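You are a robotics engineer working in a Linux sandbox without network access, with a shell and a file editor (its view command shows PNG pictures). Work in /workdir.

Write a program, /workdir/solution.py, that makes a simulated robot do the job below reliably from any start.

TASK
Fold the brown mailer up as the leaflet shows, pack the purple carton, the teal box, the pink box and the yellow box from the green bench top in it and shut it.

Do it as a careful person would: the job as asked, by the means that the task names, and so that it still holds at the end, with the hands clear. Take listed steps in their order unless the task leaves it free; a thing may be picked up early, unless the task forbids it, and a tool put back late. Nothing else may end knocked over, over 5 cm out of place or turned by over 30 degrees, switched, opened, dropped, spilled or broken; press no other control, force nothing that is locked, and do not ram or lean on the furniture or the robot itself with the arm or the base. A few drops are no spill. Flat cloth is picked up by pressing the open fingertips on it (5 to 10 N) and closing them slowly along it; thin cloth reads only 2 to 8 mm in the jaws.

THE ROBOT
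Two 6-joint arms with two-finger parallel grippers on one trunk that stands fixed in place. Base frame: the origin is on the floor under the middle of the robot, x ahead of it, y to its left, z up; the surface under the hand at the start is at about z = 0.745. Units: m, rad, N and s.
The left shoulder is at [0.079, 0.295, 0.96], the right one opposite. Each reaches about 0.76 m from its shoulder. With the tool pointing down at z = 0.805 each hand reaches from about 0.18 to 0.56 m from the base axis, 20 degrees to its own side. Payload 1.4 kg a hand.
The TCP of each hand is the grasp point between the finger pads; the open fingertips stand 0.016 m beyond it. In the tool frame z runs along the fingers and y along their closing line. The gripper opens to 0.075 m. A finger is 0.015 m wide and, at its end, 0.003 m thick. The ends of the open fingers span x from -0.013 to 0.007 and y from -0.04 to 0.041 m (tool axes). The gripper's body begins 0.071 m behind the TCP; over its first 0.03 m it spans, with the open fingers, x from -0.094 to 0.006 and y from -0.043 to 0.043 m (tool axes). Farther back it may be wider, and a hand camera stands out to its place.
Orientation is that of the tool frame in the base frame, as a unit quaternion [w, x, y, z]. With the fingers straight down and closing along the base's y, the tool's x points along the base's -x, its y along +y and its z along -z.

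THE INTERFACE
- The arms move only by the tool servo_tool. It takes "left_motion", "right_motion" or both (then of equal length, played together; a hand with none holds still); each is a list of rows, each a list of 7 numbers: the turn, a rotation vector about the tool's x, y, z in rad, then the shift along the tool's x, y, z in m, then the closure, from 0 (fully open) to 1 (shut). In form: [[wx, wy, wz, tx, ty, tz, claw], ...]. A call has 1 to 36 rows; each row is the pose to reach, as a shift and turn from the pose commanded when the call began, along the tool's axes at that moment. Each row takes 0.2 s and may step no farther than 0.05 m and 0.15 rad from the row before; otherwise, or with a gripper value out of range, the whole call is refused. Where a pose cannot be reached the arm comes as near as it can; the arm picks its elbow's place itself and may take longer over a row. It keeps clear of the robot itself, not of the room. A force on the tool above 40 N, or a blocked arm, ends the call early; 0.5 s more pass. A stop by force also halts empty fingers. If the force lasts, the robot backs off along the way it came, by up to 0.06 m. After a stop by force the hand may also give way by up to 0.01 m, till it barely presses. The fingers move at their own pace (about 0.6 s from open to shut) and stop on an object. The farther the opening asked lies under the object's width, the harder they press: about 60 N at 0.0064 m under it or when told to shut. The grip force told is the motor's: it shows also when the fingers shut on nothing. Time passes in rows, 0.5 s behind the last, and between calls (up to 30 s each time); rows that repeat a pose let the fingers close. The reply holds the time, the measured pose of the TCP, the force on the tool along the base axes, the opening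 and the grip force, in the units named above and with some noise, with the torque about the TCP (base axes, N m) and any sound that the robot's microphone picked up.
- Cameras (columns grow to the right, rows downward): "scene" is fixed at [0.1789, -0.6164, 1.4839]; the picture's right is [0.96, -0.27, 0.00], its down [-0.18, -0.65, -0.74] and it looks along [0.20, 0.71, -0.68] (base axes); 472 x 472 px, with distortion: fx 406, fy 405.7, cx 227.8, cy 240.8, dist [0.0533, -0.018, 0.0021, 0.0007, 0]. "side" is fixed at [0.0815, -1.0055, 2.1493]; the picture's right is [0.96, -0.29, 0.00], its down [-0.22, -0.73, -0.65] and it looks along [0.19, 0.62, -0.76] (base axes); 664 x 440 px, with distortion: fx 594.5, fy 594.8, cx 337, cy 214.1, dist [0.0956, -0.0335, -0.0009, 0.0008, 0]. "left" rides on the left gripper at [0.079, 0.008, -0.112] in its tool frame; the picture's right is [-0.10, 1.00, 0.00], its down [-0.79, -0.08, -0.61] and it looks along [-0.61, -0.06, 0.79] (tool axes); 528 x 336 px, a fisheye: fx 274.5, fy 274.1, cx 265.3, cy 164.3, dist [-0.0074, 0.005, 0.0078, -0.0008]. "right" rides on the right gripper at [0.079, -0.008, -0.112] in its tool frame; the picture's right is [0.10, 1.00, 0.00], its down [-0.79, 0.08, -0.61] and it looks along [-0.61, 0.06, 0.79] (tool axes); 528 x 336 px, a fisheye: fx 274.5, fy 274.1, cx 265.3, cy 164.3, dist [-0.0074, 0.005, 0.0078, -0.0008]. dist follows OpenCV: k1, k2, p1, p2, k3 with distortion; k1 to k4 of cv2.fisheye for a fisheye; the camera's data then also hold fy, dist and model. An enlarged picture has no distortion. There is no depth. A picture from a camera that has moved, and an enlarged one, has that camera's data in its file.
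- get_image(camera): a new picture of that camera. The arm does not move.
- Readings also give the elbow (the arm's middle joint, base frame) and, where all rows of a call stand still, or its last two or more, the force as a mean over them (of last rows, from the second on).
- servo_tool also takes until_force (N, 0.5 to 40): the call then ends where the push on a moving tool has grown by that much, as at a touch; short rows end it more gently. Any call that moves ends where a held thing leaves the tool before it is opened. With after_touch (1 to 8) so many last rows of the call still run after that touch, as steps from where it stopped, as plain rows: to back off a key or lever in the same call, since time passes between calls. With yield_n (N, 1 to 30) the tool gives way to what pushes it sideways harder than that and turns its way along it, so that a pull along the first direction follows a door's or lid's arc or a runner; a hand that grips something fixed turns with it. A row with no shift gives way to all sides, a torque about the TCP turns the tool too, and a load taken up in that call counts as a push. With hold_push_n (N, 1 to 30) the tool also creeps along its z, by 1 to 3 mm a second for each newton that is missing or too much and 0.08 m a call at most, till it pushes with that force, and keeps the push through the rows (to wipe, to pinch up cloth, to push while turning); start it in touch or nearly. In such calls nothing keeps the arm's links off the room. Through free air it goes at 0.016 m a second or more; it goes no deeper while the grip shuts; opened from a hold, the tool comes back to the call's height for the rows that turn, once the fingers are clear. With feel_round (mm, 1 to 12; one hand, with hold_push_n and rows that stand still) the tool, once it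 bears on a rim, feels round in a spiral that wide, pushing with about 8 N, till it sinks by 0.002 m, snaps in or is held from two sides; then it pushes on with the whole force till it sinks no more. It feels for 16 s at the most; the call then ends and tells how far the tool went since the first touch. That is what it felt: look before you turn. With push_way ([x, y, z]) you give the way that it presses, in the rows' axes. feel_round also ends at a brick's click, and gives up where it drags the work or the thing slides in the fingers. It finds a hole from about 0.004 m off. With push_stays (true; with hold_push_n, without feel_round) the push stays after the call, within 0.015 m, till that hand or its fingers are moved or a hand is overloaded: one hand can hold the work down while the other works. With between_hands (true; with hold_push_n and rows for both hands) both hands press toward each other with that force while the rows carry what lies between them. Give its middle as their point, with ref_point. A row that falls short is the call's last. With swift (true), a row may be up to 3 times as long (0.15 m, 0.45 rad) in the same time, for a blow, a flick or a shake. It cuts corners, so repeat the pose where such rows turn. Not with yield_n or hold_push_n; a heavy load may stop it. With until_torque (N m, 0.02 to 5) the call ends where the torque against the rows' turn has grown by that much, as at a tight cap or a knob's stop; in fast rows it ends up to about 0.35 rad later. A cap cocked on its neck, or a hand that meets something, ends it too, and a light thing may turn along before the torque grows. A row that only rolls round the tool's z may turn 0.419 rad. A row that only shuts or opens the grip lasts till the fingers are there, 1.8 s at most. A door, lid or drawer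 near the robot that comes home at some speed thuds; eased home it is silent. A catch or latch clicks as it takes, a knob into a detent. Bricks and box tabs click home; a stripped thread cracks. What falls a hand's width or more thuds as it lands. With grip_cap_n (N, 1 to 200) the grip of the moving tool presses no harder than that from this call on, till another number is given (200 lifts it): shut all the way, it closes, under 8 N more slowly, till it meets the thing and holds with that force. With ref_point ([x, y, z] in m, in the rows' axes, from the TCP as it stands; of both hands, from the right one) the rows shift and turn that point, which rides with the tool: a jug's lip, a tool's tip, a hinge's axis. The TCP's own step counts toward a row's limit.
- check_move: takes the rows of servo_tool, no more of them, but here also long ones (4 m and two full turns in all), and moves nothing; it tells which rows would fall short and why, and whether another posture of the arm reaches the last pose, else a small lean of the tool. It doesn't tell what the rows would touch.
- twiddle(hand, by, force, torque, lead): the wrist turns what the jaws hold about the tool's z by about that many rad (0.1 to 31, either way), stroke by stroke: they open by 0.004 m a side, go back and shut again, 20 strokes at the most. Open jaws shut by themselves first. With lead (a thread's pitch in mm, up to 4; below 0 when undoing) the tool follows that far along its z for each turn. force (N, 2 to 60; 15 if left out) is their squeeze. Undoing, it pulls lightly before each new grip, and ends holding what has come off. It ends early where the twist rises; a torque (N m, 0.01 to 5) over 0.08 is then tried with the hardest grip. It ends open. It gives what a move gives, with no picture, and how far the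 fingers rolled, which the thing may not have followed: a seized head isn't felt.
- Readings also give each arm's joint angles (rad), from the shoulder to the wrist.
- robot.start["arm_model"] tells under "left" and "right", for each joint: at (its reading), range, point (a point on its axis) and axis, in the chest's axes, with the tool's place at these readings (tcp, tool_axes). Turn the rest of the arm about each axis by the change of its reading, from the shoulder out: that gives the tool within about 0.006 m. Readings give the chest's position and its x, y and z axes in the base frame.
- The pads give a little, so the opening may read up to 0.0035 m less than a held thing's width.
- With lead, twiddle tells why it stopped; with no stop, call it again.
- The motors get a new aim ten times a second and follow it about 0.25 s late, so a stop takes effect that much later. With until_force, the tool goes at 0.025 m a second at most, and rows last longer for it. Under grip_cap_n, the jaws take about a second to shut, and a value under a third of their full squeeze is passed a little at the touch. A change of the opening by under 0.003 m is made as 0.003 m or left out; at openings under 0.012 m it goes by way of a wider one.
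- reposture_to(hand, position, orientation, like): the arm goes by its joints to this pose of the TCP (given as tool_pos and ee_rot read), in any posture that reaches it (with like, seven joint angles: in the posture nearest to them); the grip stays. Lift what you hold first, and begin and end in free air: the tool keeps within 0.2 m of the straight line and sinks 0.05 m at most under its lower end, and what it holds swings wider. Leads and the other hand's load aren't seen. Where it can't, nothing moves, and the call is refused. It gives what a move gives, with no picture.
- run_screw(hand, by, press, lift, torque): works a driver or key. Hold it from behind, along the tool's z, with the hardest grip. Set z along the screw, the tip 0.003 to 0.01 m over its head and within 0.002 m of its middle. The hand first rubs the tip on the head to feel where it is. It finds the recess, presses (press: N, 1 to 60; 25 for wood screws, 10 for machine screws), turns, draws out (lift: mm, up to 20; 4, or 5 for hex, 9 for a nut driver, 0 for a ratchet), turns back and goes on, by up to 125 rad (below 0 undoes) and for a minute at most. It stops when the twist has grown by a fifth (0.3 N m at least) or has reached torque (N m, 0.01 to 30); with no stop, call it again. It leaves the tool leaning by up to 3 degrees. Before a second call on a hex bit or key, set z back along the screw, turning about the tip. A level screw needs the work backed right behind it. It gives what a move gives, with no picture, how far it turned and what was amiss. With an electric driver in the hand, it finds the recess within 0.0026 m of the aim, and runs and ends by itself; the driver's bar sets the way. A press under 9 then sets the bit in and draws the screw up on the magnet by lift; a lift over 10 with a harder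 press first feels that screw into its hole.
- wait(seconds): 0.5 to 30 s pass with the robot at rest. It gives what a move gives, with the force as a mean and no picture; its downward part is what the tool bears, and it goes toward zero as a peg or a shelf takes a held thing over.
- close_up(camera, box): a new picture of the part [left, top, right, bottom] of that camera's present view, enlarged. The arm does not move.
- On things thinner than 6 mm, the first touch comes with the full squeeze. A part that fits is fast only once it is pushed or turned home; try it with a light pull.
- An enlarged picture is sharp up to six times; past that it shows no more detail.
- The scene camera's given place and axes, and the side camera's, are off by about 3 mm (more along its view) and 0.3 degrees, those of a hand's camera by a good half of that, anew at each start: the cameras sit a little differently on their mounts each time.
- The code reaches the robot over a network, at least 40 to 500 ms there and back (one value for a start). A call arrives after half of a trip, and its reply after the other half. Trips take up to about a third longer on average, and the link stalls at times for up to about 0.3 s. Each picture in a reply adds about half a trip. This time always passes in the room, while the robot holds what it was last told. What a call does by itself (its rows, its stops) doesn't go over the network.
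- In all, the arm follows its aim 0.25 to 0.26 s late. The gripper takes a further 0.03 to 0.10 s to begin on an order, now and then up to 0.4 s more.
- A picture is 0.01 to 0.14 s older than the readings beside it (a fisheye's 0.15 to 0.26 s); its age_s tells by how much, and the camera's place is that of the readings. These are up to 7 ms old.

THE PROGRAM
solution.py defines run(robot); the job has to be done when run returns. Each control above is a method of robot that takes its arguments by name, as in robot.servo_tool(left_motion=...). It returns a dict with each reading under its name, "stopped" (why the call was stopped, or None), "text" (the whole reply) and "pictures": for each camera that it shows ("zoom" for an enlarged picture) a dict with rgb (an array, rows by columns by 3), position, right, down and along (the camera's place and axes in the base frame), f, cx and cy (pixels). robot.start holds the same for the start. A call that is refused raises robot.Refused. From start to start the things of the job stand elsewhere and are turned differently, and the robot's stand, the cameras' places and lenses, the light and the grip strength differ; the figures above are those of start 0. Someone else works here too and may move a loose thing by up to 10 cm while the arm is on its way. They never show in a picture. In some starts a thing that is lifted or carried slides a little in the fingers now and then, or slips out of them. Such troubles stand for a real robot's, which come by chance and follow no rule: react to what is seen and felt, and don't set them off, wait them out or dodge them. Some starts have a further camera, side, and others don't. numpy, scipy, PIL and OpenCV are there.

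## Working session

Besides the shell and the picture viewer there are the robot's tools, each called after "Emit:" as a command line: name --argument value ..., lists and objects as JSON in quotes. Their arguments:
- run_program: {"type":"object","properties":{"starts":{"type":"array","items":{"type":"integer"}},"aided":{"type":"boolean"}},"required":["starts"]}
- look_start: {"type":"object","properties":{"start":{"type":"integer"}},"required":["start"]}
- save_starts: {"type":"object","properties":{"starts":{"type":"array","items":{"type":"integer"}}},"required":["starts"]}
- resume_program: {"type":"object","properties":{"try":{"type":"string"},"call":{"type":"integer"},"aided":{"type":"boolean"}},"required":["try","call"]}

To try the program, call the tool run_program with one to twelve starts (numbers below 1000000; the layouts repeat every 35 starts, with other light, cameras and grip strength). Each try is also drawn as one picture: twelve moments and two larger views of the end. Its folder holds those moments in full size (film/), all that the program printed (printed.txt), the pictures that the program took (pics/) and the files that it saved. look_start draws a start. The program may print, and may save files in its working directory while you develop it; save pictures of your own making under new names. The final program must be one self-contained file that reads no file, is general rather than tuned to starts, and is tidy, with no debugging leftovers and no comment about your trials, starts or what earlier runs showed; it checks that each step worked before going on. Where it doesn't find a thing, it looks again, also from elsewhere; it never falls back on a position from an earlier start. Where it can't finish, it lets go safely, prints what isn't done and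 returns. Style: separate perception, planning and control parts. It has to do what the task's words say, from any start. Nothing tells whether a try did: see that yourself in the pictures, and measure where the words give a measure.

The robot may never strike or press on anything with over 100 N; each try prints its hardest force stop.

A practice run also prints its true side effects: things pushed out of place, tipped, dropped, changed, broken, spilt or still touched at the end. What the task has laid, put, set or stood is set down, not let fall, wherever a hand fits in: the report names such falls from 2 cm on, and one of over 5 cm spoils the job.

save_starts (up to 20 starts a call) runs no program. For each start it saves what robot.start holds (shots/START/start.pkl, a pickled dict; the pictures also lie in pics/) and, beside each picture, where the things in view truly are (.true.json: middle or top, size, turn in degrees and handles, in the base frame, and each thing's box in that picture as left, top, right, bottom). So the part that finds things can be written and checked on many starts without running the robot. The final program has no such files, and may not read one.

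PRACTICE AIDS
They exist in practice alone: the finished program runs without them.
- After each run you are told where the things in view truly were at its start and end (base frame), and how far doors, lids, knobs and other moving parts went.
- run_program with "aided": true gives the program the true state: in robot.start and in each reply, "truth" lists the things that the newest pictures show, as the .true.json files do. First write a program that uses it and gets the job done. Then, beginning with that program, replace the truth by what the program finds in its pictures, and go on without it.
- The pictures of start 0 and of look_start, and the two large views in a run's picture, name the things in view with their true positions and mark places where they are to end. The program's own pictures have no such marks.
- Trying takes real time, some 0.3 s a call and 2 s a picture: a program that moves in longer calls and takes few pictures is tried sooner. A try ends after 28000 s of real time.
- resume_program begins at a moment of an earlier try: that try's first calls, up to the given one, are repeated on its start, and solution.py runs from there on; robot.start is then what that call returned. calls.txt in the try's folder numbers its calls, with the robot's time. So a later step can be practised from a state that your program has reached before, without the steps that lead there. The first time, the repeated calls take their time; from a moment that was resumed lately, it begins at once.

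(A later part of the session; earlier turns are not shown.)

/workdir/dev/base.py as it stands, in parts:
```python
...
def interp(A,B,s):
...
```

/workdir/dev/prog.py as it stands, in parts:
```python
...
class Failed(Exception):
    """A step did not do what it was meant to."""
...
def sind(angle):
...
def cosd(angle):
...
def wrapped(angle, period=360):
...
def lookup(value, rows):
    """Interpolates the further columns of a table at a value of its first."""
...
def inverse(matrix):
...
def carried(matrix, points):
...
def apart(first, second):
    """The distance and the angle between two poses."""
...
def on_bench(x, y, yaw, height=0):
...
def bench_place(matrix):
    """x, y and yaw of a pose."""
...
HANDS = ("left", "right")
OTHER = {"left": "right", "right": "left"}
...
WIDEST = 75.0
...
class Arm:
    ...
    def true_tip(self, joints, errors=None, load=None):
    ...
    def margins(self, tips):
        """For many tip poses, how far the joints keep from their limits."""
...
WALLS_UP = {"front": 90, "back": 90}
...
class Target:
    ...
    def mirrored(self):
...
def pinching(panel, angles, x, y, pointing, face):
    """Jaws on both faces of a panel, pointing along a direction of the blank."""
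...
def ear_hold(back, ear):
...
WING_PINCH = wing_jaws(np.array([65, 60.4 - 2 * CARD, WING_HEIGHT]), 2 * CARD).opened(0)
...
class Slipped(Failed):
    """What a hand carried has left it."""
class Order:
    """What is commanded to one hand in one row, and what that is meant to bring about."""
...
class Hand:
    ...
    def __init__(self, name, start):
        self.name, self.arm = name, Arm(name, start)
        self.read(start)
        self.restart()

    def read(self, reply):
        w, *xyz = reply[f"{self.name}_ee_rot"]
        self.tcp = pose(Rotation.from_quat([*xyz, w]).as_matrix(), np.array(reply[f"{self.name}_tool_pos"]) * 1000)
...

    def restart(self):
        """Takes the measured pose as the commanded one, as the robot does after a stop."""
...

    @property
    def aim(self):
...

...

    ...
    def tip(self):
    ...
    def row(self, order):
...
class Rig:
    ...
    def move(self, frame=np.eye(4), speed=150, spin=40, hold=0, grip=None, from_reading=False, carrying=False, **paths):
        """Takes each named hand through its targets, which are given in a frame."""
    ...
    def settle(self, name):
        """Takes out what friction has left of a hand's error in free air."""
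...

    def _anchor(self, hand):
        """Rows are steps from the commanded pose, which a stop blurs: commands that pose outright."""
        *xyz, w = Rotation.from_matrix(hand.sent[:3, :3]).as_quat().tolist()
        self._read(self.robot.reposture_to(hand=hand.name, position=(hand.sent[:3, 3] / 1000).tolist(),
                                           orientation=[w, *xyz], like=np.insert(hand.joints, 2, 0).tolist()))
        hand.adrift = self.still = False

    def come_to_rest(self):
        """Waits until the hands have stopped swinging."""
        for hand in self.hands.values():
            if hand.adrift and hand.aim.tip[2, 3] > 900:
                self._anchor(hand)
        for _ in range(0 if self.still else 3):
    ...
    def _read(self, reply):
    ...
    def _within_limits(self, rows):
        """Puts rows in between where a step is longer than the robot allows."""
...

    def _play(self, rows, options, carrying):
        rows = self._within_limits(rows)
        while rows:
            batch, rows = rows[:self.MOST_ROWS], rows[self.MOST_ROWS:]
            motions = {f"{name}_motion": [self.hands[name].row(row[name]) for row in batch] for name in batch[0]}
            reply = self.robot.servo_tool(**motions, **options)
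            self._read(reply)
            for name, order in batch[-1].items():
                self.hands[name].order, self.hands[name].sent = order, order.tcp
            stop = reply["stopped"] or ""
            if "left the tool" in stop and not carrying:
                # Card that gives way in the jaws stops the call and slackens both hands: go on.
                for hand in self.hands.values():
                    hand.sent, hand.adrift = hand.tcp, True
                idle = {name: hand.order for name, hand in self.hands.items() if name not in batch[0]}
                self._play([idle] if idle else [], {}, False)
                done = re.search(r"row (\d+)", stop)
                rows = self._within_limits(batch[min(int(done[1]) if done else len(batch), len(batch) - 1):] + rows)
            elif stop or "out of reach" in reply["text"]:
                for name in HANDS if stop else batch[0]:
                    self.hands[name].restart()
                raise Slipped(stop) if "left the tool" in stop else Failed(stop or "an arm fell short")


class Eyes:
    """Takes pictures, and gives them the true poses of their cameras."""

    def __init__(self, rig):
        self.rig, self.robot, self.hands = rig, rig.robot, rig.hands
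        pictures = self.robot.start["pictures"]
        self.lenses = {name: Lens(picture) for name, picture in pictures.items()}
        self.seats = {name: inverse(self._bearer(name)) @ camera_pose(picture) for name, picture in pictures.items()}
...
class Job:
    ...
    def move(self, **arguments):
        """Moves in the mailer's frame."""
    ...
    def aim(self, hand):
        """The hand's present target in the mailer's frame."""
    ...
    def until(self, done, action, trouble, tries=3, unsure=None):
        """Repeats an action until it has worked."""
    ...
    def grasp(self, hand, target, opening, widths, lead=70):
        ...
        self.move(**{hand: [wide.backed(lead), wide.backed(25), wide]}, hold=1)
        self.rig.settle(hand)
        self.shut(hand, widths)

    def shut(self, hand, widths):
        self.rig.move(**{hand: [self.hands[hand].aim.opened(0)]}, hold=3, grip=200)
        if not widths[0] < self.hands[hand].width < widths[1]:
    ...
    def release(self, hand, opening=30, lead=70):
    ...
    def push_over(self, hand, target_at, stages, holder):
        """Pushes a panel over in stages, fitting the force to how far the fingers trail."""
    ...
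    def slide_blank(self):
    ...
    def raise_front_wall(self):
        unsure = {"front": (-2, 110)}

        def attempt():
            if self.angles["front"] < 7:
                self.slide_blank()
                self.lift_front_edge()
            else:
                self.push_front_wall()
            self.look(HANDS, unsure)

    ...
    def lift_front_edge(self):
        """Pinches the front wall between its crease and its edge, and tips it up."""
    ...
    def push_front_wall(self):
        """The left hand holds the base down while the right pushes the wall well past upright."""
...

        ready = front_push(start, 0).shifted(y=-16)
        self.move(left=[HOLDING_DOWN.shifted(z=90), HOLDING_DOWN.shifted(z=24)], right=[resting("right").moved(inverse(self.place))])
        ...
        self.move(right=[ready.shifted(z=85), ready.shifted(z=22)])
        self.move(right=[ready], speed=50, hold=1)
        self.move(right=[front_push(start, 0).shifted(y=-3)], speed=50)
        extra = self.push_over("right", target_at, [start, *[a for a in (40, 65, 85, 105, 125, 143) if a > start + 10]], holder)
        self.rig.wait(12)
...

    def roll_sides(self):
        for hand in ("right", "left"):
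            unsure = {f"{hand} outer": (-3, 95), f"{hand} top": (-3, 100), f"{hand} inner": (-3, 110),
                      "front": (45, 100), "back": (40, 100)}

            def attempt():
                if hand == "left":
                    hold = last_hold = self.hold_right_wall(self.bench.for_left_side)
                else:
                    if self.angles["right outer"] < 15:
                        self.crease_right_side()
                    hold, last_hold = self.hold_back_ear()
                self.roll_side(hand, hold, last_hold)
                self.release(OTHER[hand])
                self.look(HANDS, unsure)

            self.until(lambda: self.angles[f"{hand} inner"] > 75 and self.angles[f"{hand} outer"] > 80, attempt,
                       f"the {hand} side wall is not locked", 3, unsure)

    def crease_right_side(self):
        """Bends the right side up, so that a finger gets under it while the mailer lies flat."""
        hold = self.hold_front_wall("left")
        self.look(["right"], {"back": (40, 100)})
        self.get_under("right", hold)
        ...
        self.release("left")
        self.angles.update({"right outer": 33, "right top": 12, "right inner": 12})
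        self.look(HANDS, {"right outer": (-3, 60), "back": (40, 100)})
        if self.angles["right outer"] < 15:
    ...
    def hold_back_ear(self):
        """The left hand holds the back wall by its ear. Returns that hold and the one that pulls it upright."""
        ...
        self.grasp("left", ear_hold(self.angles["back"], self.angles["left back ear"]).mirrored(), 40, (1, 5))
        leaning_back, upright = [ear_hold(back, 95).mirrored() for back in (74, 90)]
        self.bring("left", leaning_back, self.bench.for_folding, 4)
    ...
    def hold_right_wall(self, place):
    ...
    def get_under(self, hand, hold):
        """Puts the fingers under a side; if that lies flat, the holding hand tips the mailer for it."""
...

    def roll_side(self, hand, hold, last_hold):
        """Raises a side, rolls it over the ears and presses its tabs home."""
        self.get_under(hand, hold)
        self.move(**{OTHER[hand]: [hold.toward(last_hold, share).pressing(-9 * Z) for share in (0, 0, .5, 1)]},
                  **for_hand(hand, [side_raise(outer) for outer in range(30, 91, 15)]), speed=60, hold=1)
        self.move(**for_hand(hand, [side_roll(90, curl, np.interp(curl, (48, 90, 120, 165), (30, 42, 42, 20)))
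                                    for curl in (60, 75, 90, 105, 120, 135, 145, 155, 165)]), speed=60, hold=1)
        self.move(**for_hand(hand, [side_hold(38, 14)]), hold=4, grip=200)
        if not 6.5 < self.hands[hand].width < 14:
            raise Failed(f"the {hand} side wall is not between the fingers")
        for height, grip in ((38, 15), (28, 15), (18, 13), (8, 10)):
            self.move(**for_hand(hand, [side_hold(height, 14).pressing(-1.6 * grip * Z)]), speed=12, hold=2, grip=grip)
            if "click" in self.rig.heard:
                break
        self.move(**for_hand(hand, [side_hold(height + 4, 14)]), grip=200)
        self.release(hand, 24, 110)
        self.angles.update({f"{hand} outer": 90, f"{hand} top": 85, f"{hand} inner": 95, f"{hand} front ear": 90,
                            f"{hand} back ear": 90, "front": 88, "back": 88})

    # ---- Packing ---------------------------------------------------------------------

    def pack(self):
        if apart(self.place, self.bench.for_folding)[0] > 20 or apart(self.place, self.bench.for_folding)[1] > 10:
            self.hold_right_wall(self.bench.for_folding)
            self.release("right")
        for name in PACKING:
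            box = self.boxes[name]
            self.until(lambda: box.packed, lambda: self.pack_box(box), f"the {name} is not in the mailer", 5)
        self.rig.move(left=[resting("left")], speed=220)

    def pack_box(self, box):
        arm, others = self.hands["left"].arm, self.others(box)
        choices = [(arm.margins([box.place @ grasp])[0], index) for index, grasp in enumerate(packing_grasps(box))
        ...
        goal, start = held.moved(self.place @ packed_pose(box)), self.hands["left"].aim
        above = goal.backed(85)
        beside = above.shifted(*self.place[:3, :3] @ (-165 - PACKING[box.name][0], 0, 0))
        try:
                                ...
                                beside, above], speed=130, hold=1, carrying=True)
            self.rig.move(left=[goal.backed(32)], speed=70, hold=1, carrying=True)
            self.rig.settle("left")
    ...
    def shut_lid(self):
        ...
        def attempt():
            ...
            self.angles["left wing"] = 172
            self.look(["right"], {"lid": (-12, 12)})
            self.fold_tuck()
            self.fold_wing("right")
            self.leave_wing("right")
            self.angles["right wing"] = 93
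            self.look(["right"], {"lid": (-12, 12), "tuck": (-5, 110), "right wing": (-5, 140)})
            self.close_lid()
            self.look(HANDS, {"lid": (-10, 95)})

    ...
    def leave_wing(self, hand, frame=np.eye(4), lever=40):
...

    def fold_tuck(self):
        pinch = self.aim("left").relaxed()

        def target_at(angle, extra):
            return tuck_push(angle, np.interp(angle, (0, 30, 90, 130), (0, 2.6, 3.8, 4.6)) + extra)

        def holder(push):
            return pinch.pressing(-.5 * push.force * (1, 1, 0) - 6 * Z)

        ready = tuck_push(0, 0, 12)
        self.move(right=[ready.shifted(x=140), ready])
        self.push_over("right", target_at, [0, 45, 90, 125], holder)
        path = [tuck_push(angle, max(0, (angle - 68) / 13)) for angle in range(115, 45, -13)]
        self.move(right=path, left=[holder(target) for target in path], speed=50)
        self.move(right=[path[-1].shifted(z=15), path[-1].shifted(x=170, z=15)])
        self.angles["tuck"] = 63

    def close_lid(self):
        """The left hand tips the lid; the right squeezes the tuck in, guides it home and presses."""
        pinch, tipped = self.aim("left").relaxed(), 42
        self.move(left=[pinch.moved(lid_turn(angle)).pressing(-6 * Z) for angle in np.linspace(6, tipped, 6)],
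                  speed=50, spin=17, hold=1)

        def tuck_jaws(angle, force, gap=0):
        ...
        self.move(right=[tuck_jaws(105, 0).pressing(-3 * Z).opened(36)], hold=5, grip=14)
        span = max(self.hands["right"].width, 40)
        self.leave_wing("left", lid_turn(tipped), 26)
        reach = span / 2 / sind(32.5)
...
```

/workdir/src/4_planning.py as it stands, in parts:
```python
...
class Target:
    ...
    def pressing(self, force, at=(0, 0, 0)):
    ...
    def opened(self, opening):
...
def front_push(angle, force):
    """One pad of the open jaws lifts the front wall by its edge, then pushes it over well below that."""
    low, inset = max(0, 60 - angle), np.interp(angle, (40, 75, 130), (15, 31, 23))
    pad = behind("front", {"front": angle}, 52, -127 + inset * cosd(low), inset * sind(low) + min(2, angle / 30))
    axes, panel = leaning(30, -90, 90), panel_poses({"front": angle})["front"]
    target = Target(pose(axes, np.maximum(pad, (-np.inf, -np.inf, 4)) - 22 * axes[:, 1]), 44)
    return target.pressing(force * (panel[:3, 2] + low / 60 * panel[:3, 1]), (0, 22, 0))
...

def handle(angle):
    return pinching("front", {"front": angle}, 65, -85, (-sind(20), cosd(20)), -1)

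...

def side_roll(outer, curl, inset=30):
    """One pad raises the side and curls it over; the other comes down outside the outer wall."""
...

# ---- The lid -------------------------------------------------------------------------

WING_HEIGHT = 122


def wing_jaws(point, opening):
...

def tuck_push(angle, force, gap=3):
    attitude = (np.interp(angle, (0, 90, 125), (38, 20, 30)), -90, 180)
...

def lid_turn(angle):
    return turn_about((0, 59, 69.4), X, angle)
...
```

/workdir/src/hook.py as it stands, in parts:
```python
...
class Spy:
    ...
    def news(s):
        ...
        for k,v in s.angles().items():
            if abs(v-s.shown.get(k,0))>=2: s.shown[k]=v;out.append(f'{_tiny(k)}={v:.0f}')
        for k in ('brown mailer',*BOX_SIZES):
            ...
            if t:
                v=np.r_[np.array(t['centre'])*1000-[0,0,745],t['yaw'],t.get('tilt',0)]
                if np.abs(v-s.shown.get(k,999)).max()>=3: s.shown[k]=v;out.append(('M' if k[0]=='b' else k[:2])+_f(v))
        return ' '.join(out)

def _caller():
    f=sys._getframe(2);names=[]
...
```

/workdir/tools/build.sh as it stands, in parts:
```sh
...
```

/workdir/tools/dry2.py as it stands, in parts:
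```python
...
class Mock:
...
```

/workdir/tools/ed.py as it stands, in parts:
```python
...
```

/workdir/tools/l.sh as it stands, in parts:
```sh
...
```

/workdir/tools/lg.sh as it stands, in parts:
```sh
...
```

```bash
cd /workdir; grep -n -A22 "^def hull" dev/rig.py | head -50; cat > /tmp/t.py <<'EOF'
import sys; sys.path.insert(0,'tools')
from q import *
print(A['right'].low,A['right'].high)
W=on_bench(387,0,-90)
L=[WING_PINCH.mirrored()]
for face in (1,-1):
  for s in (20,30,40,50,60):
    ts=[pinching('tuck',{**WALLS_UP,'tuck':a},64,268,(-cosd(s),-sind(s)),face) for a in range(0,151,15)]
    m=A['right'].margins([W@t.tip for t in ts])
    print(face,s,m,stats('right',ts,W),arms(L,ts,W))
EOF
python3 /tmp/t.py
```

```text
103:def hull(k,q,w):
104-    T,P,A=k.chain(q);t=np.linspace(0,1,6)[:,None];c=np.vstack([HS[:2,:3]+[0,w/2,0],HS[:2,:3]-[0,w/2,0],HS[2:,:3]])
105-    return np.vstack([P[i]+(P[i+1]-P[i])*t for i in (2,3,4)]+[tf(T,c)]),np.r_[np.repeat([.044,.052,.04],6),HS[:2,3],HS[:,3]]
106-def clearance(kin,q,w):
107-    (a,r),(b,_)=[hull(kin[h],q[h],w[h]) for h in H];return (np.linalg.norm(a[:,None]-b[None],axis=2)-r[:,None]-r[None]).min()*1000
108-def body_gap(k,q,w):
109-    p,r=hull(k,q,w);e=np.maximum(p[:,[0,2]]-[.175,.885],0);d=(np.linalg.norm(e,axis=1)-r).min()
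110-    return 1000*min(d,(np.linalg.norm(p[18:]-k.P[1],axis=1)-r[18:]-.075).min())
[-2.5831 -1.5359  0.4    -1.5359  0.0349 -2.0595] [3.0194 2.0595 3.0543 1.5359 3.1067 2.0595]
1 20 [ 0.3668  0.4224  0.4782  0.5305  0.4798  0.2466 -0.1584 -0.4863 -0.7092 -0.8487 -0.9364] m -0.94@10 body 25 low -24 134
1 30 [ 0.5414  0.6147  0.6919  0.6355  0.4449  0.2778 -0.2185 -0.6026 -0.8361 -0.9648 -1.035 ] m -1.04@10 body 2 low -49 132
1 40 [ 0.6553  0.8114  0.9112  0.6624  0.4424  0.296  -0.2496 -0.6792 -0.9179 -1.0351 -1.0879] m -1.09@10 body -14 low -71 131
1 50 [ 0.5081  0.8953  0.9413  0.7155  0.4739  0.3082 -0.2438 -0.7121 -0.9608 -1.0735 -1.1138] m -1.11@10 body -25 low -88 129
1 60 [ 0.3613  0.7658  0.9857  0.7947  0.5384  0.359  -0.2026 -0.707  -0.974  -1.0899 -1.1224] m -1.12@10 body -31 low -102 116
-1 20 [ 0.1261  0.1559  0.2024  0.2622  0.3321  0.3622  0.0654 -0.2054 -0.4431 -0.6474 -0.8233] m -0.82@10 body 102 low 36 135
-1 30 [ 0.2028  0.2153  0.245   0.2903  0.3485  0.3448 -0.0246 -0.3488 -0.6117 -0.8167 -0.9775] m -0.98@10 body 71 low 8 135
-1 40 [ 0.2182  0.2221  0.2444  0.2848  0.3417  0.3348 -0.109  -0.4821 -0.7565 -0.9478 -1.0828] m -1.08@10 body 42 low -19 134
-1 50 [ 0.2057  0.2029  0.22    0.259   0.3197  0.3438 -0.1817 -0.6035 -0.8808 -1.0515 -1.158 ] m -1.16@10 body 17 low -44 132
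-1 60 [ 0.177   0.1667  0.1784  0.2166  0.2838  0.3158 -0.2331 -0.7035 -0.9805 -1.1308 -1.2109] m -1.21@10 body -3 low -67 131
```

```bash
cd /workdir; export W=190; sh tools/lg.sh 072_start3 380 468 "let_go|PRINT|failed|travel|pack_box r|pack_box l.*r\(|shows_inside" | cut -d' ' -f1,3-; for s in 24 1 9 3 4 8 13 20; do echo $s $(grep "LOOK raise_front_wall" runs/072_start$s/log.txt | grep -o "f=[-0-9/]*") strokes $(grep -c "LOOK slide" runs/072_start$s/log.txt); done
```

```text
#382 BOX purple True (278 442 60) d(3.2 -1.0 -1.0) 
#385 LOOK pack_box d(-0.4 -1.0 -0.2)  mis 0.004 0.1s 
#387 pack_box l(-435 -108 11)e(1 -1 -2) | 
#388 pack_box l(-435 -108 11)e(-2 2 2) | 
#389 pack_box l(-435 -108 11)e(-1 -1 -0) | 
#390 pack_box l(-435 -108 11)e(-0 -2 -3)w27.0 | 
#391 pack_box l(6 1 93)e(0 -3 -2)w27.0 | pu(382 8 98 179 21)
#392 pack_box l(17 20 45)e(1 -1 -1)w27.0 | pu(403 -5 50 178 21)
#393 set_down l(24 31 15)e(1 -3 0)F(0 0 -2)w27.0 | pu(412 -11 21 178 21)
#394 set_down l(6 1 93)e(3 3 2) | pu(410 -9 17 177 0)
#402 BOX pink True (368 439 13) d(0.6 -0.3 0.0) 
#407 LOOK pack_box d(0.7 -0.0 -0.1)  mis 0.004 0.1s 
#409 pack_box l(-434 -15 7)e(-0 1 -1) | 
#410 pack_box l(-434 -15 7)e(-1 2 0)w40.7 | 
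#411 pack_box l(-29 -34 89)e(-1 -2 -1)w40.7 | pi(347 42 92 -92 12)
#412 pack_box l(-38 -12 42)e(1 -3 -7)w40.7 | f=91 pi(366 48 41 -93 31)
#413 pack_box l(-38 -12 42)e(-2 -2 -4)w40.7 | pi(367 51 44 -91 31)
#414 pack_box l(-38 -12 42)e(-1 0 -2)w40.7 | pi(370 50 46 -92 30)
#415 set_down l(-44 2 12)e(3 -0 12)F(0 0 -2)w40.7 | M(391 10 1 -92 0) pu(419 -12 17 172 0) pi(382 52 29 -93 30)
#416 set_down l(-44 2 11)e(3 0 12)F(0 0 -5)w40.7 | 
#417 set_down l(-29 -34 89)e(3 2 1) | pi(377 54 11 -88 0)
#424 BOX teal True (532 444 -165) d(-4.7 0.8 -1.0) 
#429 LOOK pack_box d(0.7 -1.7 -0.6)  mis 0.004 0.1s 
#431 pack_box l(-440 142 6)e(-0 -0 2) | 
#432 pack_box l(-440 142 6)e(-2 -1 3) | 
#433 pack_box l(-440 142 6)e(-1 -0 2) | 
#434 pack_box l(-440 142 6)e(-1 -0 2)w38.9 | 
#435 pack_box l(4 -48 88)e(-0 -1 -0)w38.9 | te(335 9 90 89 1)
#436 pack_box l(4 -26 40)e(8 2 31)w38.9 | M(406 2 1 -92 0) pu(434 -20 17 172 0) te(359 -1 75 86 13) pi(391 47 11 -88 0)
#439 set_down l(4 -12 10)e(5 3 11)F(0 0 -2)w38.9 | M(402 2 1 -93 0) pu(430 -20 17 171 0) te(370 3 28 87 45) pi(388 47 11 -89 0)
#440 set_down l(4 -12 9)e(5 3 12)F(0 0 -5)w38.9 | 
#441 set_down l(4 -48 88)e(2 1 1) | M(396 5 1 -94 0) pu(425 -18 17 171 0) te(367 8 11 87 0) pi(385 62 11 -96 0)
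#448 BOX yellow True (448 440 17) d(0.5 0.2 1.0) 
#453 LOOK pack_box d(0.8 -3.1 0.0)  mis 0.006 0.1s 
#455 pack_box l(-443 43 6)e(1 0 -1) | 
#456 pack_box l(-443 43 6)e(-0 3 1)w36.6 | 
#457 pack_box l(33 -44 89)e(-1 -2 -2)w36.6 | ye(340 -24 87 -94 13)
#461 set_down l(50 -9 13)e(15 16 16)r(3 -3 -1)F(0 0 -2)w36.6 | f=88 M(421 -28 1 -93 0) pu(451 -51 17 171 0) te(392 -16 11 87 0) pi(409 30 11 -97 0) ye(388 -59 31 -96 47)
#462 set_down l(50 -9 12)e(17 15 17)r(4 -4 -1)F(0 0 -5)w36.6 | 
#463 set_down l(33 -44 89)e(4 3 5) | M(405 -14 1 -91 0) pu(436 -38 17 173 0) te(377 4 11 87 0) pi(392 44 11 -93 0) ye(374 -47 11 -90 0)
24 f=8/12 f=79/81 strokes 0
1 f=5/6 f=12/13 f=82/81 strokes 0
9 f=11/12 f=16/15 f=82/82 strokes 0
3 f=11/11 f=12/11 f=81/83 strokes 0
4 f=11/12 f=82/81 strokes 0
8 f=12/12 f=12/12 f=80/82 strokes 0
13 f=11/12 f=82/83 strokes 0
20 f=5/6 f=17/17 f=80/82 strokes 0
```

```bash
cd /workdir; cat > /tmp/e.py <<'EOF'
import sys; sys.path.insert(0,'tools')
from ed import *
# front push
sub(4,"np.interp(angle, (40, 75, 130), (15, 31, 23))","np.interp(angle, (12, 40, 75, 130), (8, 15, 31, 23))")
sub(4,"(-np.inf, -np.inf, 4)) - 22","(-np.inf, -np.inf, 7)) - 22")
sub(6,"ready = front_push(start, 0).shifted(y=-16)","ready = front_push(start, 0).shifted(y=-19, z=3)")
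sub(6,"""        self.move(right=[ready], speed=50, hold=1)
""","""        self.move(right=[ready], speed=50, hold=1)
        self.rig.settle("right")
""")
sub(6,"""            if self.angles["front"] < 7:
                self.slide_blank()
                self.lift_front_edge()
            else:
                self.push_front_wall()
""","""            if self.angles["front"] < (18 if pushed else 8):
                pushed.clear()
                self.slide_blank()
                self.lift_front_edge()
            else:
                pushed.append(True)
                self.push_front_wall()
""")
sub(6,"""        unsure = {"front": (-2, 110)}
""","""        unsure, pushed = {"front": (-2, 110)}, []
""")
sub(4,'{"front": angle}, 65, -85,','{"front": angle}, 50, -85,')
sub(6,"""        self.rig.settle(hand)
        self.shut(hand, widths)
""","""        self.rig.settle(hand)
        if apart(self.hands[hand].tip, self.hands[hand].aim.tip)[0] > 12:
            raise Failed(f"the {hand} hand has met something")
        self.shut(hand, widths)
""")
# side walls
cut(4,"def side_roll(","# ---- The lid",'''def side_roll(outer, curl, gap=2):
    """One pad raises the side and curls it over; the other comes down outside the outer wall."""
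    angles, total = {"right outer": outer, "right top": curl / 2, "right inner": curl / 2}, outer + curl
    outward, forward = lookup(total, [(0, 60, 0), (60, 55, 5), (135, 22, 13), (195, 18, 13), (250, 0, 13)])
    slant = max(0, 107 - outward - total)
    point = behind("right inner", angles, 240 - 28 * cosd(slant), SIDE_GRIP, gap + 28 * sind(slant))
    outside = 98 + 68 * cosd(outer) + np.interp(total, (200, 245), (20, 6))
    opening = np.interp(total, (120, 150), (0, 1)) * (outside - point[0]) / cosd(outward)
    force = np.interp(total, (0, 60, 135, 270), (.3, .7, 1.4, 2.3)) * inward("right inner", angles)
    return side_jaws(point, outward, forward, min(WIDEST, opening), force)


def side_approach(x, height):
    return side_jaws(np.array([x, SIDE_GRIP, height]), 60, 0)


def side_raise(outer):
    return side_roll(outer, outer * 8 / 15 - 1)


def side_hold(height):
    return side_jaws(np.array([94.7, SIDE_GRIP, height]), 0, 13)


''')
sub(4,"def handle(angle):","""SIDE_GRIP = -22         # far enough to the front for the hand's body to miss the lid


def handle(angle):""")
cut(6,"    def roll_sides(self):","    def crease_right_side",'''    def roll_sides(self):
        for hand in ("right", "left"):
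            outer, top, inner = (f"{hand} {panel}" for panel in ("outer", "top", "inner"))
            unsure = {outer: (-3, 95), "front": (45, 100), "back": (40, 100)}
            unrolled = {**unsure, top: (-3, 90), inner: (-3, 75)}

            def attempt():
                if hand == "left":
                    hold = last_hold = self.hold_right_wall(self.bench.for_left_side)
                else:
                    if self.angles[outer] < 15 and self.angles[top] < 20:
                        self.crease_right_side()
                    hold, last_hold = self.hold_back_ear()
                self.roll_side(hand, hold, last_hold)
                self.lock_side(hand, hold, last_hold)
                self.release(OTHER[hand])
                self.look(HANDS, unsure)
                if self.angles[outer] < 80:
                    raise Failed(f"the {hand} side wall has sprung back")

            self.until(lambda: self.angles[outer] >= 80, attempt, f"the {hand} side wall is not locked", 4, unrolled)

''')
sub(6,'''{"right outer": 33, "right top": 12, "right inner": 12})
        self.look(HANDS, {"right outer": (-3, 60), "back": (40, 100)})''','''{"right outer": 35, "right top": 1, "right inner": 1})
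        self.look(HANDS, {"right outer": (-3, 60), "back": (40, 100)})''')
cut(6,"    def roll_side(self","    # ---- Packing",'''    def roll_side(self, hand, hold, last_hold):
        """Raises a side and rolls it over the ears. It may be half rolled from an earlier attempt."""
        outer, curl = self.angles[f"{hand} outer"], self.angles[f"{hand} top"] + self.angles[f"{hand} inner"]
        if curl < 40:
            self.get_under(hand, hold)
            curl, path = 60, [*(side_raise(angle) for angle in (30, 45, 60, 75, 90)), side_roll(90, 60)]
        else:
            ready = side_roll(outer, curl, 25).relaxed()
            self.move(**for_hand(hand, [ready.shifted(z=60), ready, side_roll(outer, curl).relaxed()]), speed=100, hold=1)
            path = [side_roll(*angles).pressing(-.8 * X) for angles in np.linspace((outer, curl + 10), (90, curl + 25), 6)]
            curl += 25
        shares = np.clip(np.linspace(-.5, 2, len(path)), 0, 1)
        self.move(**{OTHER[hand]: [hold.toward(last_hold, share).pressing(-9 * Z) for share in shares]},
                  **for_hand(hand, path), speed=60, hold=2)
        self.move(**for_hand(hand, [side_roll(90, angle) for angle in np.linspace(curl, 165, 9)[1:]]), speed=60, hold=1)

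    def lock_side(self, hand, hold, last_hold):
        """Squeezes the rolled wall together and presses its tabs home."""
        self.move(**for_hand(hand, [side_hold(35).opened(18)]), speed=50)
        self.move(**for_hand(hand, [side_hold(35)]), hold=3, grip=200)
        if not 6.5 < self.hands[hand].width < 14:
            raise Failed(f"the {hand} side wall is not between the fingers")
        for height, grip in ((35, 15), (27, 15), (18, 13), (8, 10)):
            self.move(**for_hand(hand, [side_hold(height).pressing(-1.6 * grip * Z)]), speed=12, hold=2, grip=grip)
            if "click" in self.rig.heard:
                break
        self.move(**for_hand(hand, [side_hold(height - 4)]), grip=200)
        self.release(hand, 24, 110)
        self.angles.update({f"{hand} outer": 90, f"{hand} top": 80, f"{hand} inner": 100, f"{hand} front ear": 90,
                            f"{hand} back ear": 90, "front": 88, "back": 88})

''')
# packing
sub(6,"""        above = goal.backed(85)
""","""        way_up = self.place[:3, :3] @ ((packed_pose(box) @ held.tip)[0, 2] * -1, -.07, 1)
        above, near = (goal.shifted(*height * way_up) for height in (80, 30))
""")
sub(6,"self.rig.move(left=[goal.backed(32)], speed=70","self.rig.move(left=[near], speed=70")
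# lid
cut(4,"def tuck_push(","def lid_turn","")
sub(4,"WING_HEIGHT = 122\n","WING_HEIGHT = 122\nLID_TIPPED = 42\n")
s=open('src/4_planning.py').read().rstrip('\n')+'''


def tuck_push(angle, force, gap=2):
    """The front pad pushes the tuck of the tipped lid round, while the rear one comes over the lid."""
    push = force * inward("tuck", {**WALLS_UP, "lid": LID_TIPPED, "tuck": angle})
    slope, opening = lookup(angle, [(0, 12, 68), (50, 7, 68), (80, 7, 68), (105, 7, 58)])
    return lid_jaws(on_lid("tuck", LID_TIPPED, angle, 45, gap), slope, opening, force=push)


'''
open('src/4_planning.py','w').write(s)
cut(6,"""            self.look(["right"], {"lid": (-12, 12)})""","            self.close_lid()",'''            self.look(["right"], {"lid": (-12, 12)})
            self.fold_wing("right")
            self.rig.wait(4)
            self.leave_wing("right")
            self.angles["right wing"] = 95
            self.look(["right"], {"lid": (-12, 12), "right wing": (-5, 140)})
            self.fold_tuck()
''')
cut(6,"    def fold_tuck(self):","        span = max(",'''    def fold_tuck(self):
        """The left hand tips the lid; the right folds the tuck and ends with it squeezed toward the lid."""
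        pinch = self.aim("left").relaxed()
        self.move(left=[pinch.moved(lid_turn(angle)).pressing(-4 * Z) for angle in np.linspace(6, LID_TIPPED, 6)],
                  speed=50, spin=17, hold=1)
        pinch, start = self.aim("left"), np.clip(self.angles["tuck"], 0, 70)

        def target_at(angle, extra):
            return tuck_push(angle, np.interp(angle - start, (0, 15, 105), (0, 2.2, 3.8)) + extra)

        def holder(push):
            moment = push.torque + np.cross((push.tip - pinch.tip)[:3, 3], push.force)
            return Target(pinch.tip, 0, pinch.force - .7 * push.force * (1, 1, 0), -.8 * moment * X)

        ready = tuck_push(start, 0, 16)
        self.move(right=[ready.shifted(170, 0, 15), ready])
        self.move(right=[tuck_push(start, 0, 4)], speed=50)
        self.push_over("right", target_at, [start, *[angle for angle in (40, 75, 105) if angle > start + 10]], holder)
        self.move(right=[tuck_push(105, 0, 0).pressing(-3 * Z).opened(36)], left=[pinch], hold=5, grip=14)

    def close_lid(self):
        """The right hand guides the tuck in behind the front wall, then presses the lid home."""
''')
sub(6,"lid_turn(tipped), 26)","lid_turn(LID_TIPPED), 26)")
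# stops
cut(5,"    def _anchor(","    def come_to_rest",'''    def _anchor(self, hand):
        """Rows are steps from the commanded pose, which a stop blurs: commands that pose outright."""
        *xyz, w = Rotation.from_matrix(hand.sent[:3, :3]).as_quat().tolist()
        try:
            reply = self.robot.reposture_to(hand=hand.name, position=(hand.sent[:3, 3] / 1000).tolist(),
                                            orientation=[w, *xyz], like=np.insert(hand.joints, 2, 0).tolist())
        except self.robot.Refused:
            return
        self._read(reply)
        hand.adrift, self.still = bool(reply["stopped"]), False

''')
cut(5,"    def _play(self","class Eyes",'''    def _play(self, rows, options, carrying):
        rows, jolts = self._within_limits(rows), 0
        while rows:
            batch, rows = rows[:self.MOST_ROWS], rows[self.MOST_ROWS:]
            before = {name: hand.order for name, hand in self.hands.items()}
            motions = {f"{name}_motion": [self.hands[name].row(row[name]) for row in batch] for name in batch[0]}
            reply = self.robot.servo_tool(**motions, **options)
            self._read(reply)
            for name, order in batch[-1].items():
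                self.hands[name].order, self.hands[name].sent = order, order.tcp
            stop = reply["stopped"] or ""
            if not stop and "out of reach" not in reply["text"]:
                continue
            for hand in self.hands.values():
                hand.sent, hand.adrift = hand.tcp, True
                self._anchor(hand)
            # A jolt on a hand that stands still, or card that gives way in its jaws, is no reason to give up.
            found = re.search(r"row (\\d+) \\((\\w+) hand", stop)
            done, name = (int(found[1]), found[2]) if found else (len(batch), HANDS[0])
            lately = [row.get(name, before[name]).target.tip for row in [before, *batch][:done + 1][-4:]]
            jolts += 1
            jolted = "force" in stop and apart(lately[0], lately[-1])[0] < 6
            if jolts > 3 or not (jolted or "left the tool" in stop and not carrying):
                for hand in self.hands.values():
                    hand.give_up()
                raise Slipped(stop) if "left the tool" in stop else Failed(stop or "an arm fell short")
            idle = {name: order for name, order in before.items() if name not in batch[0]}
            rows = self._within_limits([{**row, **idle} for row in batch[min(done, len(batch)) - 1:] + rows])


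''')
cut(5,"        self.read(start)\n","    def read(",'''        self.read(start)
        self.sent, self.adrift = self.tcp, True
        self.give_up()

''')
cut(5,"    def restart(self):","    @property",'''    def give_up(self):
        """Takes where the hand is as its aim."""
        target = Target(self.arm.true_tip(self.joints), min(self.width, WIDEST))
        self.order = Order(target, self.sent, self.joints, self.joints, np.zeros(6))

''')
EOF
python3 /tmp/e.py && sh tools/l.sh && timeout 300 python3 -u tools/dry2.py 24 9 1 2>&1 | tail -20; grep -n "restart" src/* tools/dry2.py
```

```text
Trying again: the right side wall is not between the fingers.
Trying again: the right side wall is not between the fingers.
Trying again: the right side wall is not between the fingers.
Trying again: the right side wall is not between the fingers.
Trying again: the right side wall is not between the fingers.
24 [54, 112, 110, 60, 132] 223 [280. 770. 680.] piLyeLpuRpuLteRteL [330 440  15] [580 440  15] [ 420  440 -165] [ 500  440 -165]  roll the side walls in: the right side wall is not locked
9 [54, 117, 125, 60, 132] 228 [280. 770. 510.] piLyeLpuRpuLteRteL [330 380  15] [ 580  380 -165] [420 380  15] [500 380  15]  roll the side walls in: the right side wall is not locked
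Trying again: the right side wall is not between the fingers.
Trying again: the right side wall is not between the fingers.
Trying again: the right side wall is not between the fingers.
Trying again: the right side wall is not between the fingers.
1 [53, 112, 109, 60, 132] 223 [185. 675. 665.] yeLpiLteRteLpuRpuL [ 280  440 -120] [ 530  440 -165] [ 450  440 -165] [ 370  440 -165]  roll the side walls in: the right side wall is not locked
('near left j5', 'turn_back_wall:1731/attempt:1718') 2 [(0.18, 1), (0.18, 24)]
('near left j5', 'shut:1412/turn_back_wall:1732') 2 [(0.18, 1), (0.18, 24)]
('near right j4', 'release:1419/turn_back_wall:1738') 3 [(0.09, 1), (0.09, 24), (0.11, 9)]
('near left j5', 'turn_back_wall:1739/attempt:1718') 2 [(0.19, 1), (0.19, 24)]
('low left', 'turn_back_wall:1739/attempt:1718') 3 [(-13.93, 9), (-10.61, 1), (-10.59, 24)]
('low left', 'turn_back_wall:1742/attempt:1718') 3 [(-8.34, 9), (-5.49, 1), (-5.47, 24)]
('near right j6', 'turn_back_wall:1729/attempt:1718') 1 [(0.11, 9)]
('near right j6', 'release:1419/turn_back_wall:1738') 1 [(0.08, 9)]
```

```bash
cd /workdir; cat tools/dry2.py
```

```text
import sys,pickle,inspect,collections; sys.path.insert(0,'/workdir/dev'); sys.path.insert(0,'/workdir/tools')
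import rig as OLD
from arm import Kin
from p1 import truth
import prog
from prog import *
class Mock:
    class Refused(Exception): pass
    def __init__(s,n):
        s.start=pickle.load(open(f'/workdir/shots/{n}/start.pkl','rb'));s.kin={h:Kin(s.start['arm_model'][h]) for h in HANDS}
        s.arm={h:Arm(h,s.start) for h in HANDS};s.q={h:np.array(s.start[h+'_joint angles'])[JOINTS] for h in HANDS};s.qc=dict(s.q)
        s.C={h:Hand(h,s.start).tcp for h in HANDS};s.t=0;s.w={h:75 for h in HANDS};s.n=0;s.warn=collections.OrderedDict();s.pics=0
    def reply(s):
        r={'stopped':None,'text':'','heard':'click','t':s.t}
        for h in HANDS:
            T=s.arm[h].chain(s.q[h])[0]@inverse(TIP);w=Rotation.from_matrix(T[:3,:3]).as_quat()
            r.update({h+'_tool_pos':T[:3,3]/1000,h+'_ee_rot':[w[3],*w[:3]],h+'_grip_width':s.w[h]/1000,h+'_joint angles':np.insert(s.q[h],2,0)})
        return r
    def note(s,k,v):
        f=[x for x in inspect.stack(0) if isinstance(x.frame.f_locals.get('self'),Job) and x.function not in('move','until','<lambda>','<dictcomp>')]
        key=(k,'/'.join(f'{x.function}:{x.lineno}' for x in f[:2]));s.warn[key]=min(s.warn.get(key,999),round(float(v),2))
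    def servo_tool(s,**kw):
        hs=[h for h in HANDS if h+'_motion' in kw];C=dict(s.C);s.n+=1;worst={}
        for i in range(len(kw[hs[0]+'_motion'])):
            for h in hs:
                r=kw[h+'_motion'][i];T=C[h]@pose(rotation(r[:3]),np.array(r[3:6])*1000);d,a=apart(s.C[h],T);assert d<=50 and a<=8.59
                s.C[h]=T;Tm=T.copy();Tm[:3,3]/=1000;q,e=s.kin[h].ik(Tm,s.qc[h]);s.qc[h]=q
                s.q[h]=np.clip(s.q[h],q-Hand.LAG_RISING,q+Hand.LAG_FALLING);s.w[h]=max(75*(1-r[6]),8.8*getattr(s,"fat",0))
                def W(k,v): worst[k]=min(worst.get(k,999),v)
                if e>1e-3: W('ik '+h,-e*1000)
                m=min((q-s.arm[h].low).min(),(s.arm[h].high-q).min())
                m2=np.minimum(s.q[h]-s.arm[h].low,s.arm[h].high-s.q[h])
                if m2.min()<.2 and s.step>1: W(f'near {h} j{m2.argmin()+1}',m2.min())
                if m<.03: W(f'limit {h} j{np.argmin(np.minimum(q-s.arm[h].low,s.arm[h].high-q))}',m)
                b=OLD.body_gap(s.kin[h],q,s.w[h]/1000)
                if b<0: W('body '+h,b)
                p,rad=OLD.hull(s.kin[h],s.q[h],s.w[h]/1000);lo=((p[:,2]-rad)*1000-745)[np.r_[0:18,23:len(p)]].min()
                if lo<-5: W('low '+h,lo)
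                P,R=p*1000,rad*1000;f,_,l=s.bench
                g=(length(np.maximum(np.c_[P[:,0]-f-200,l-50-P[:,1],P[:,2]-912,865-P[:,2]],0))-R).min()
                if g<12: W('sill',g)
                g=(l+10-P[:,1]-R).min()
                if g<12: W('wall',g)
                for b in s.job.boxes.values() if s.step not in(0,1,6) else ():
                    if not b.packed:
                        g=(length(np.maximum(np.abs(carried(inverse(b.place),P)-Z*b.size[2]/2)-b.size/2,0))-R).min()
                        if g<8: W('box',g)
            c=OLD.clearance(s.kin,s.qc,{h:s.w[h]/1000 for h in HANDS})
            if c<8: W('arms',c)
            s.t+=.2
        for k,v in worst.items(): s.note(k,v)
        s.t+=.9
        return s.reply()
    def reposture_to(s,**k): return s.reply()
    def wait(s,seconds): s.t+=seconds;return s.reply()
class J(Job):
    def __init__(s,robot,n):
        super().__init__(robot);s.T=truth(n);s.robot=robot;s.n=n
        s.eyes.whole=s.eyes.close=lambda *a:None
        w=s.rig._read
    def survey(s):
        m=s.T['brown mailer'];s.place=on_bench(m['centre'][0]*1000,m['centre'][1]*1000,m['yaw'])
        s.rig.move(**{hand: surveying(hand)[:1] for hand in HANDS}, hold=1)
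        for P in zip(*[[watching(h),*calibrating(h,s.place),watching(h),*surveying(h),watching(h),surveying(h)[-1]] for h in HANDS]): s.rig.move(**{h:[p] for h,p in zip(HANDS,P)},speed=200,hold=1)
        p=s.robot.start['pictures'];V=[View(x,camera_pose(x),bench_tint(x['rgb'])) for c,x in p.items() if c not in HANDS]
        s.bench=Bench(*s.robot.bench)
        for k,b in s.boxes.items():
            t=s.T.get(k) or {'centre':[.5,.45],'yaw':0};b.place=on_bench(t['centre'][0]*1000,t['centre'][1]*1000,t['yaw']+90)
    def look(s,hands,unsure=None):
        away={h:[watching(h)] for h in hands if apart(s.hands[h].aim.tip,watching(h).tip)[0]>1}
        if away: s.rig.move(**away,speed=220,hold=1)
        s.robot.pics+=len(hands)+2
    def locate(s,box,views,near=None): return True
    def shut(s,hand,widths): super().shut(hand,(-1,99))
    def pick(s,hand,box,grasp,squared,width):
        s.robot.said.append(f'{box.name[:2]}{hand[0].upper()}');return super().pick(hand,box,grasp,squared,0)
    def shows_inside(s,box,above):
        prog.search_box=lambda *a:s.place[:3,3];return super().shows_inside(box,above)
    def roll_side(s,hand,*a):
        s.robot.fat=True;super().roll_side(hand,*a);s.robot.fat=False
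    def fold_wing(s,hand):
        try: super().fold_wing(hand)
        except Failed as f:
            if 'wing' not in str(f): raise
    def draw_nearer(s,hand,box): s.robot.said.append('<'+box.colour[0]+'>');super().draw_nearer(hand,box)
BENCH={}
_jf=Arm.joints_for
def jf(s,tip):
    try: return _jf(s,tip)
    except Failed:
        f=[x for x in inspect.stack(0) if isinstance(x.frame.f_locals.get('self'),Job) and x.function not in('move','until','<lambda>','<dictcomp>')]
        q,m=s.rough_joints(tip[None]),s.margins([tip]);raise Failed('reach '+'/'.join(f'{x.function}:{x.lineno}' for x in f[:2])+f' side {s.side} tip {tip[:3,3].round()} z {tip[:3,2].round(2)} q {q[0].round(2)} m {m[0]:.2f}')
Arm.joints_for=jf
def one(n,verbose=False):
    r=Mock(n);r.said=[];j=r.job=J(r,n);ts=[];err=''
    V=[View(x,camera_pose(x),bench_tint(x['rgb'])) for c,x in r.start['pictures'].items()];B=measure_bench(V);f,l=B.front,B.left;r.bench=(f,f+490,max(l,500))
    for r.step,(name,step) in enumerate(j.steps()):
        t=r.t
        try: step()
        except Failed as f: err=f'{name}: {f}';break
        ts.append(round(r.t-t))
        if name.startswith('clear'): r.said.append(' '+' '.join(str(np.round(bench_place(b.place)).astype(int)) for b in j.boxes.values())+' ')
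    return n,ts,r.n,err,np.round(r.bench),''.join(r.said),r.warn
if __name__=='__main__':
    from multiprocessing import Pool
    seen={}
    for n,ts,calls,err,bench,said,warn in Pool(2).imap(one,[int(a) for a in sys.argv[1:]] or range(35)):
        print(n,ts,calls,bench,said,err,flush=True)
        for k,v in warn.items(): seen.setdefault(k,[]).append((v,n))
    for k,v in seen.items(): print(k,len(v),sorted(v)[:4])
```

```bash
cd /workdir; sed -i 's/def roll_side(s,hand,\*a)/def lock_side(s,hand,*a)/; s/super().roll_side(hand,\*a)/super().lock_side(hand,*a)/' tools/dry2.py; timeout 300 python3 -u tools/dry2.py 24 9 1 2>&1 | grep -v turn_back | tail -20; cat > /tmp/t.py <<'EOF'
import sys; sys.path.insert(0,'tools')
from q import *
W=on_bench(387,0,-90)
ts=[tuck_push(0,0,16).shifted(170,0,15),tuck_push(0,0,16)]+[tuck_push(a,0) for a in range(0,106,15)]
print(A['right'].margins([W@t.tip for t in ts]),stats('right',ts,W),arms([WING_PINCH.mirrored().moved(lid_turn(42))],ts,W))
ts=[side_raise(a) for a in (18,30,45,60,75,90)]+[side_roll(90,c) for c in (60,90,120,150,165)]+[side_hold(35),side_hold(8)]
print(A['right'].margins([W@t.tip for t in ts]),stats('right',ts,W),arms([ear_hold(90,95).mirrored()],ts,W))
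for t in ts: print((t.tip[:3,3]+t.tip[:3,1]*t.opening/2).round(),(t.tip[:3,3]-t.tip[:3,1]*t.opening/2).round(),round(t.opening),t.force,carried(t.tip,(-93,0,-87)).round())
EOF
python3 /tmp/t.py
```

```text
24 [54, 112, 110, 60, 132, 127, 124, 106] 263 [280. 770. 680.] piLyeLpuRpuLteRteL [330 440  15] [580 440  15] [ 420  440 -165] [ 500  440 -165] puLpiLteLyeL 
9 [54, 117, 125, 60, 132, 128, 142, 106] 275 [280. 770. 510.] piLyeLpuRpuLteRteL [330 380  15] [ 580  380 -165] [420 380  15] [500 380  15] puLpiLteLyeL 
1 [53, 112, 109, 60, 132, 127, 128, 106] 263 [185. 675. 665.] yeLpiLteRteLpuRpuL [ 280  440 -120] [ 530  440 -165] [ 450  440 -165] [ 370  440 -165] puLpiLteLyeL 
('near right j4', 'close_lid:2004/attempt:1949') 3 [(0.17, 1), (0.17, 9), (0.17, 24)]
('near right j4', 'attempt:1950/shut_lid:1952') 3 [(0.18, 1), (0.18, 9), (0.18, 24)]
[0.4074 0.2614 0.3144 0.3304 0.3509 0.372  0.4074 0.4449 0.477  0.4998] m 0.26@1 body 137 low 198 29
[0.549  0.5593 0.6345 0.8376 0.9788 1.0141 0.9871 0.9789 1.0141 1.0588 1.026  1.027  1.1033] m 0.55@0 body 59 low 38 36
[212. -22.  31.] [212. -22.  31.] 0 [-0.2137  0.      0.4268] [288.  69.  78.]
[195. -22.  63.] [195. -22.  63.] 0 [-0.4243  0.      0.4243] [270.  68. 113.]
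[168. -22.  90.] [168. -22.  90.] 0 [-0.7183  0.      0.2902] [241.  65. 148.]
[137. -22. 106.] [137. -22. 106.] 0 [-0.9892  0.     -0.0173] [201.  61. 178.]
[103. -22. 111.] [103. -22. 111.] 0 [-1.0999  0.     -0.4897] [155.  56. 197.]
[ 69. -22. 105.] [ 97. -22.  93.] 30 [-0.9639  0.     -1.0336] [123.  51. 196.]
[ 63. -22.  98.] [118. -22.  76.] 59 [-0.75   0.    -1.299] [129.  51. 184.]
[ 54. -22.  78.] [118. -22.  55.] 67 [-0.   0.  -1.7] [121.  50. 165.]
[ 57. -22.  56.] [115. -22.  43.] 60 [ 0.95    0.     -1.6454] [110.  50. 152.]
[ 69. -22.  39.] [106. -22.  37.] 37 [ 1.8187  0.     -1.05  ] [ 94.  49. 144.]
[ 78. -22.  34.] [104. -22.  34.] 26 [ 2.125   0.     -0.5694] [ 91.  49. 139.]
[ 95. -22.  35.] [ 95. -22.  35.] 0 [0. 0. 0.] [ 95.  49. 141.]
[ 95. -22.   8.] [ 95. -22.   8.] 0 [0. 0. 0.] [ 95.  49. 114.]
```

```bash
cd /workdir; cat > /tmp/e.py <<'EOF'
import sys; sys.path.insert(0,'tools')
from ed import *
cut(6,"    def lock_side(self","        self.release(hand, 24, 110)",'''    def lock_side(self, hand, hold, last_hold):
        """Squeezes the rolled wall together and presses its tabs home, if need be with the other hand eased."""
        for holder, opening in ((last_hold.pressing(-9 * Z), 18), (hold.toward(last_hold, .6).pressing(-3 * Z), 14)):
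            self.move(**for_hand(hand, [side_hold(35).opened(opening)]), **{OTHER[hand]: [holder]}, speed=50, hold=1)
            self.move(**for_hand(hand, [side_hold(35)]), hold=3, grip=200)
            if not 6.5 < self.hands[hand].width < 14:
                raise Failed(f"the {hand} side wall is not between the fingers")
            for height, grip in ((35, 15), (27, 15), (18, 13)):
                self.move(**for_hand(hand, [side_hold(height).pressing(-1.6 * grip * Z)]), speed=12, hold=2, grip=grip)
                clicked = "click" in self.rig.heard
                if clicked:
                    break
            self.move(**for_hand(hand, [Target(inverse(self.place) @ self.hands[hand].tip, 0)])
                      if False else for_hand(hand, [side_hold(height - 6)]), grip=200)
            if clicked:
                break
''')
sub(6,'''            self.move(**for_hand(hand, [Target(inverse(self.place) @ self.hands[hand].tip, 0)])
                      if False else for_hand(hand, [side_hold(height - 6)]), grip=200)
''','''            self.move(**{hand: [Target(inverse(self.place) @ self.hands[hand].tip, 0)]})
            self.move(**{hand: [self.aim(hand).opened(13)]}, hold=1, grip=200)
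''')
sub(6,"for back in (74, 90)]","for back in (74, 88)]")
sub(7,"if abs(v-s.shown.get(k,0))>=2:","if abs(v-s.shown.get(k,0))>=(1 if k in('front','back') and 85<v<95 else 2):")
sub(7,"v=np.r_[np.array(t['centre'])*1000-[0,0,745],t['yaw'],t.get('tilt',0)]\n","""v=np.r_[np.array(t['centre'])*1000-[0,0,745],t['yaw'],t.get('tilt',0)]
                if k[0]!='b' and 'brown mailer' in s.things and s.angles().get('left inner',0)>80:
                    m=s.things['brown mailer'];w=bench_place(inverse(on_bench(m['centre'][0]*1000,m['centre'][1]*1000,m['yaw']))@on_bench(v[0],v[1],v[3]+90))
                    if abs(w[0])<150: v[:2]=w[:2];v[3]=wrapped(w[2],90)
""")
EOF
python3 /tmp/e.py && sh tools/l.sh && timeout 300 python3 -u tools/dry2.py 24 2>&1 | grep -v turn_back | tail; sh tools/build.sh "fix=0"
```

```text
24 [54, 112, 110, 60, 132, 130, 124, 106] 265 [280. 770. 680.] piLyeLpuRpuLteRteL [330 440  15] [580 440  15] [ 420  440 -165] [ 500  440 -165] puLpiLteLyeL 
('near right j4', 'close_lid:2009/attempt:1954') 1 [(0.17, 24)]
('near right j4', 'attempt:1955/shut_lid:1957') 1 [(0.18, 24)]
```

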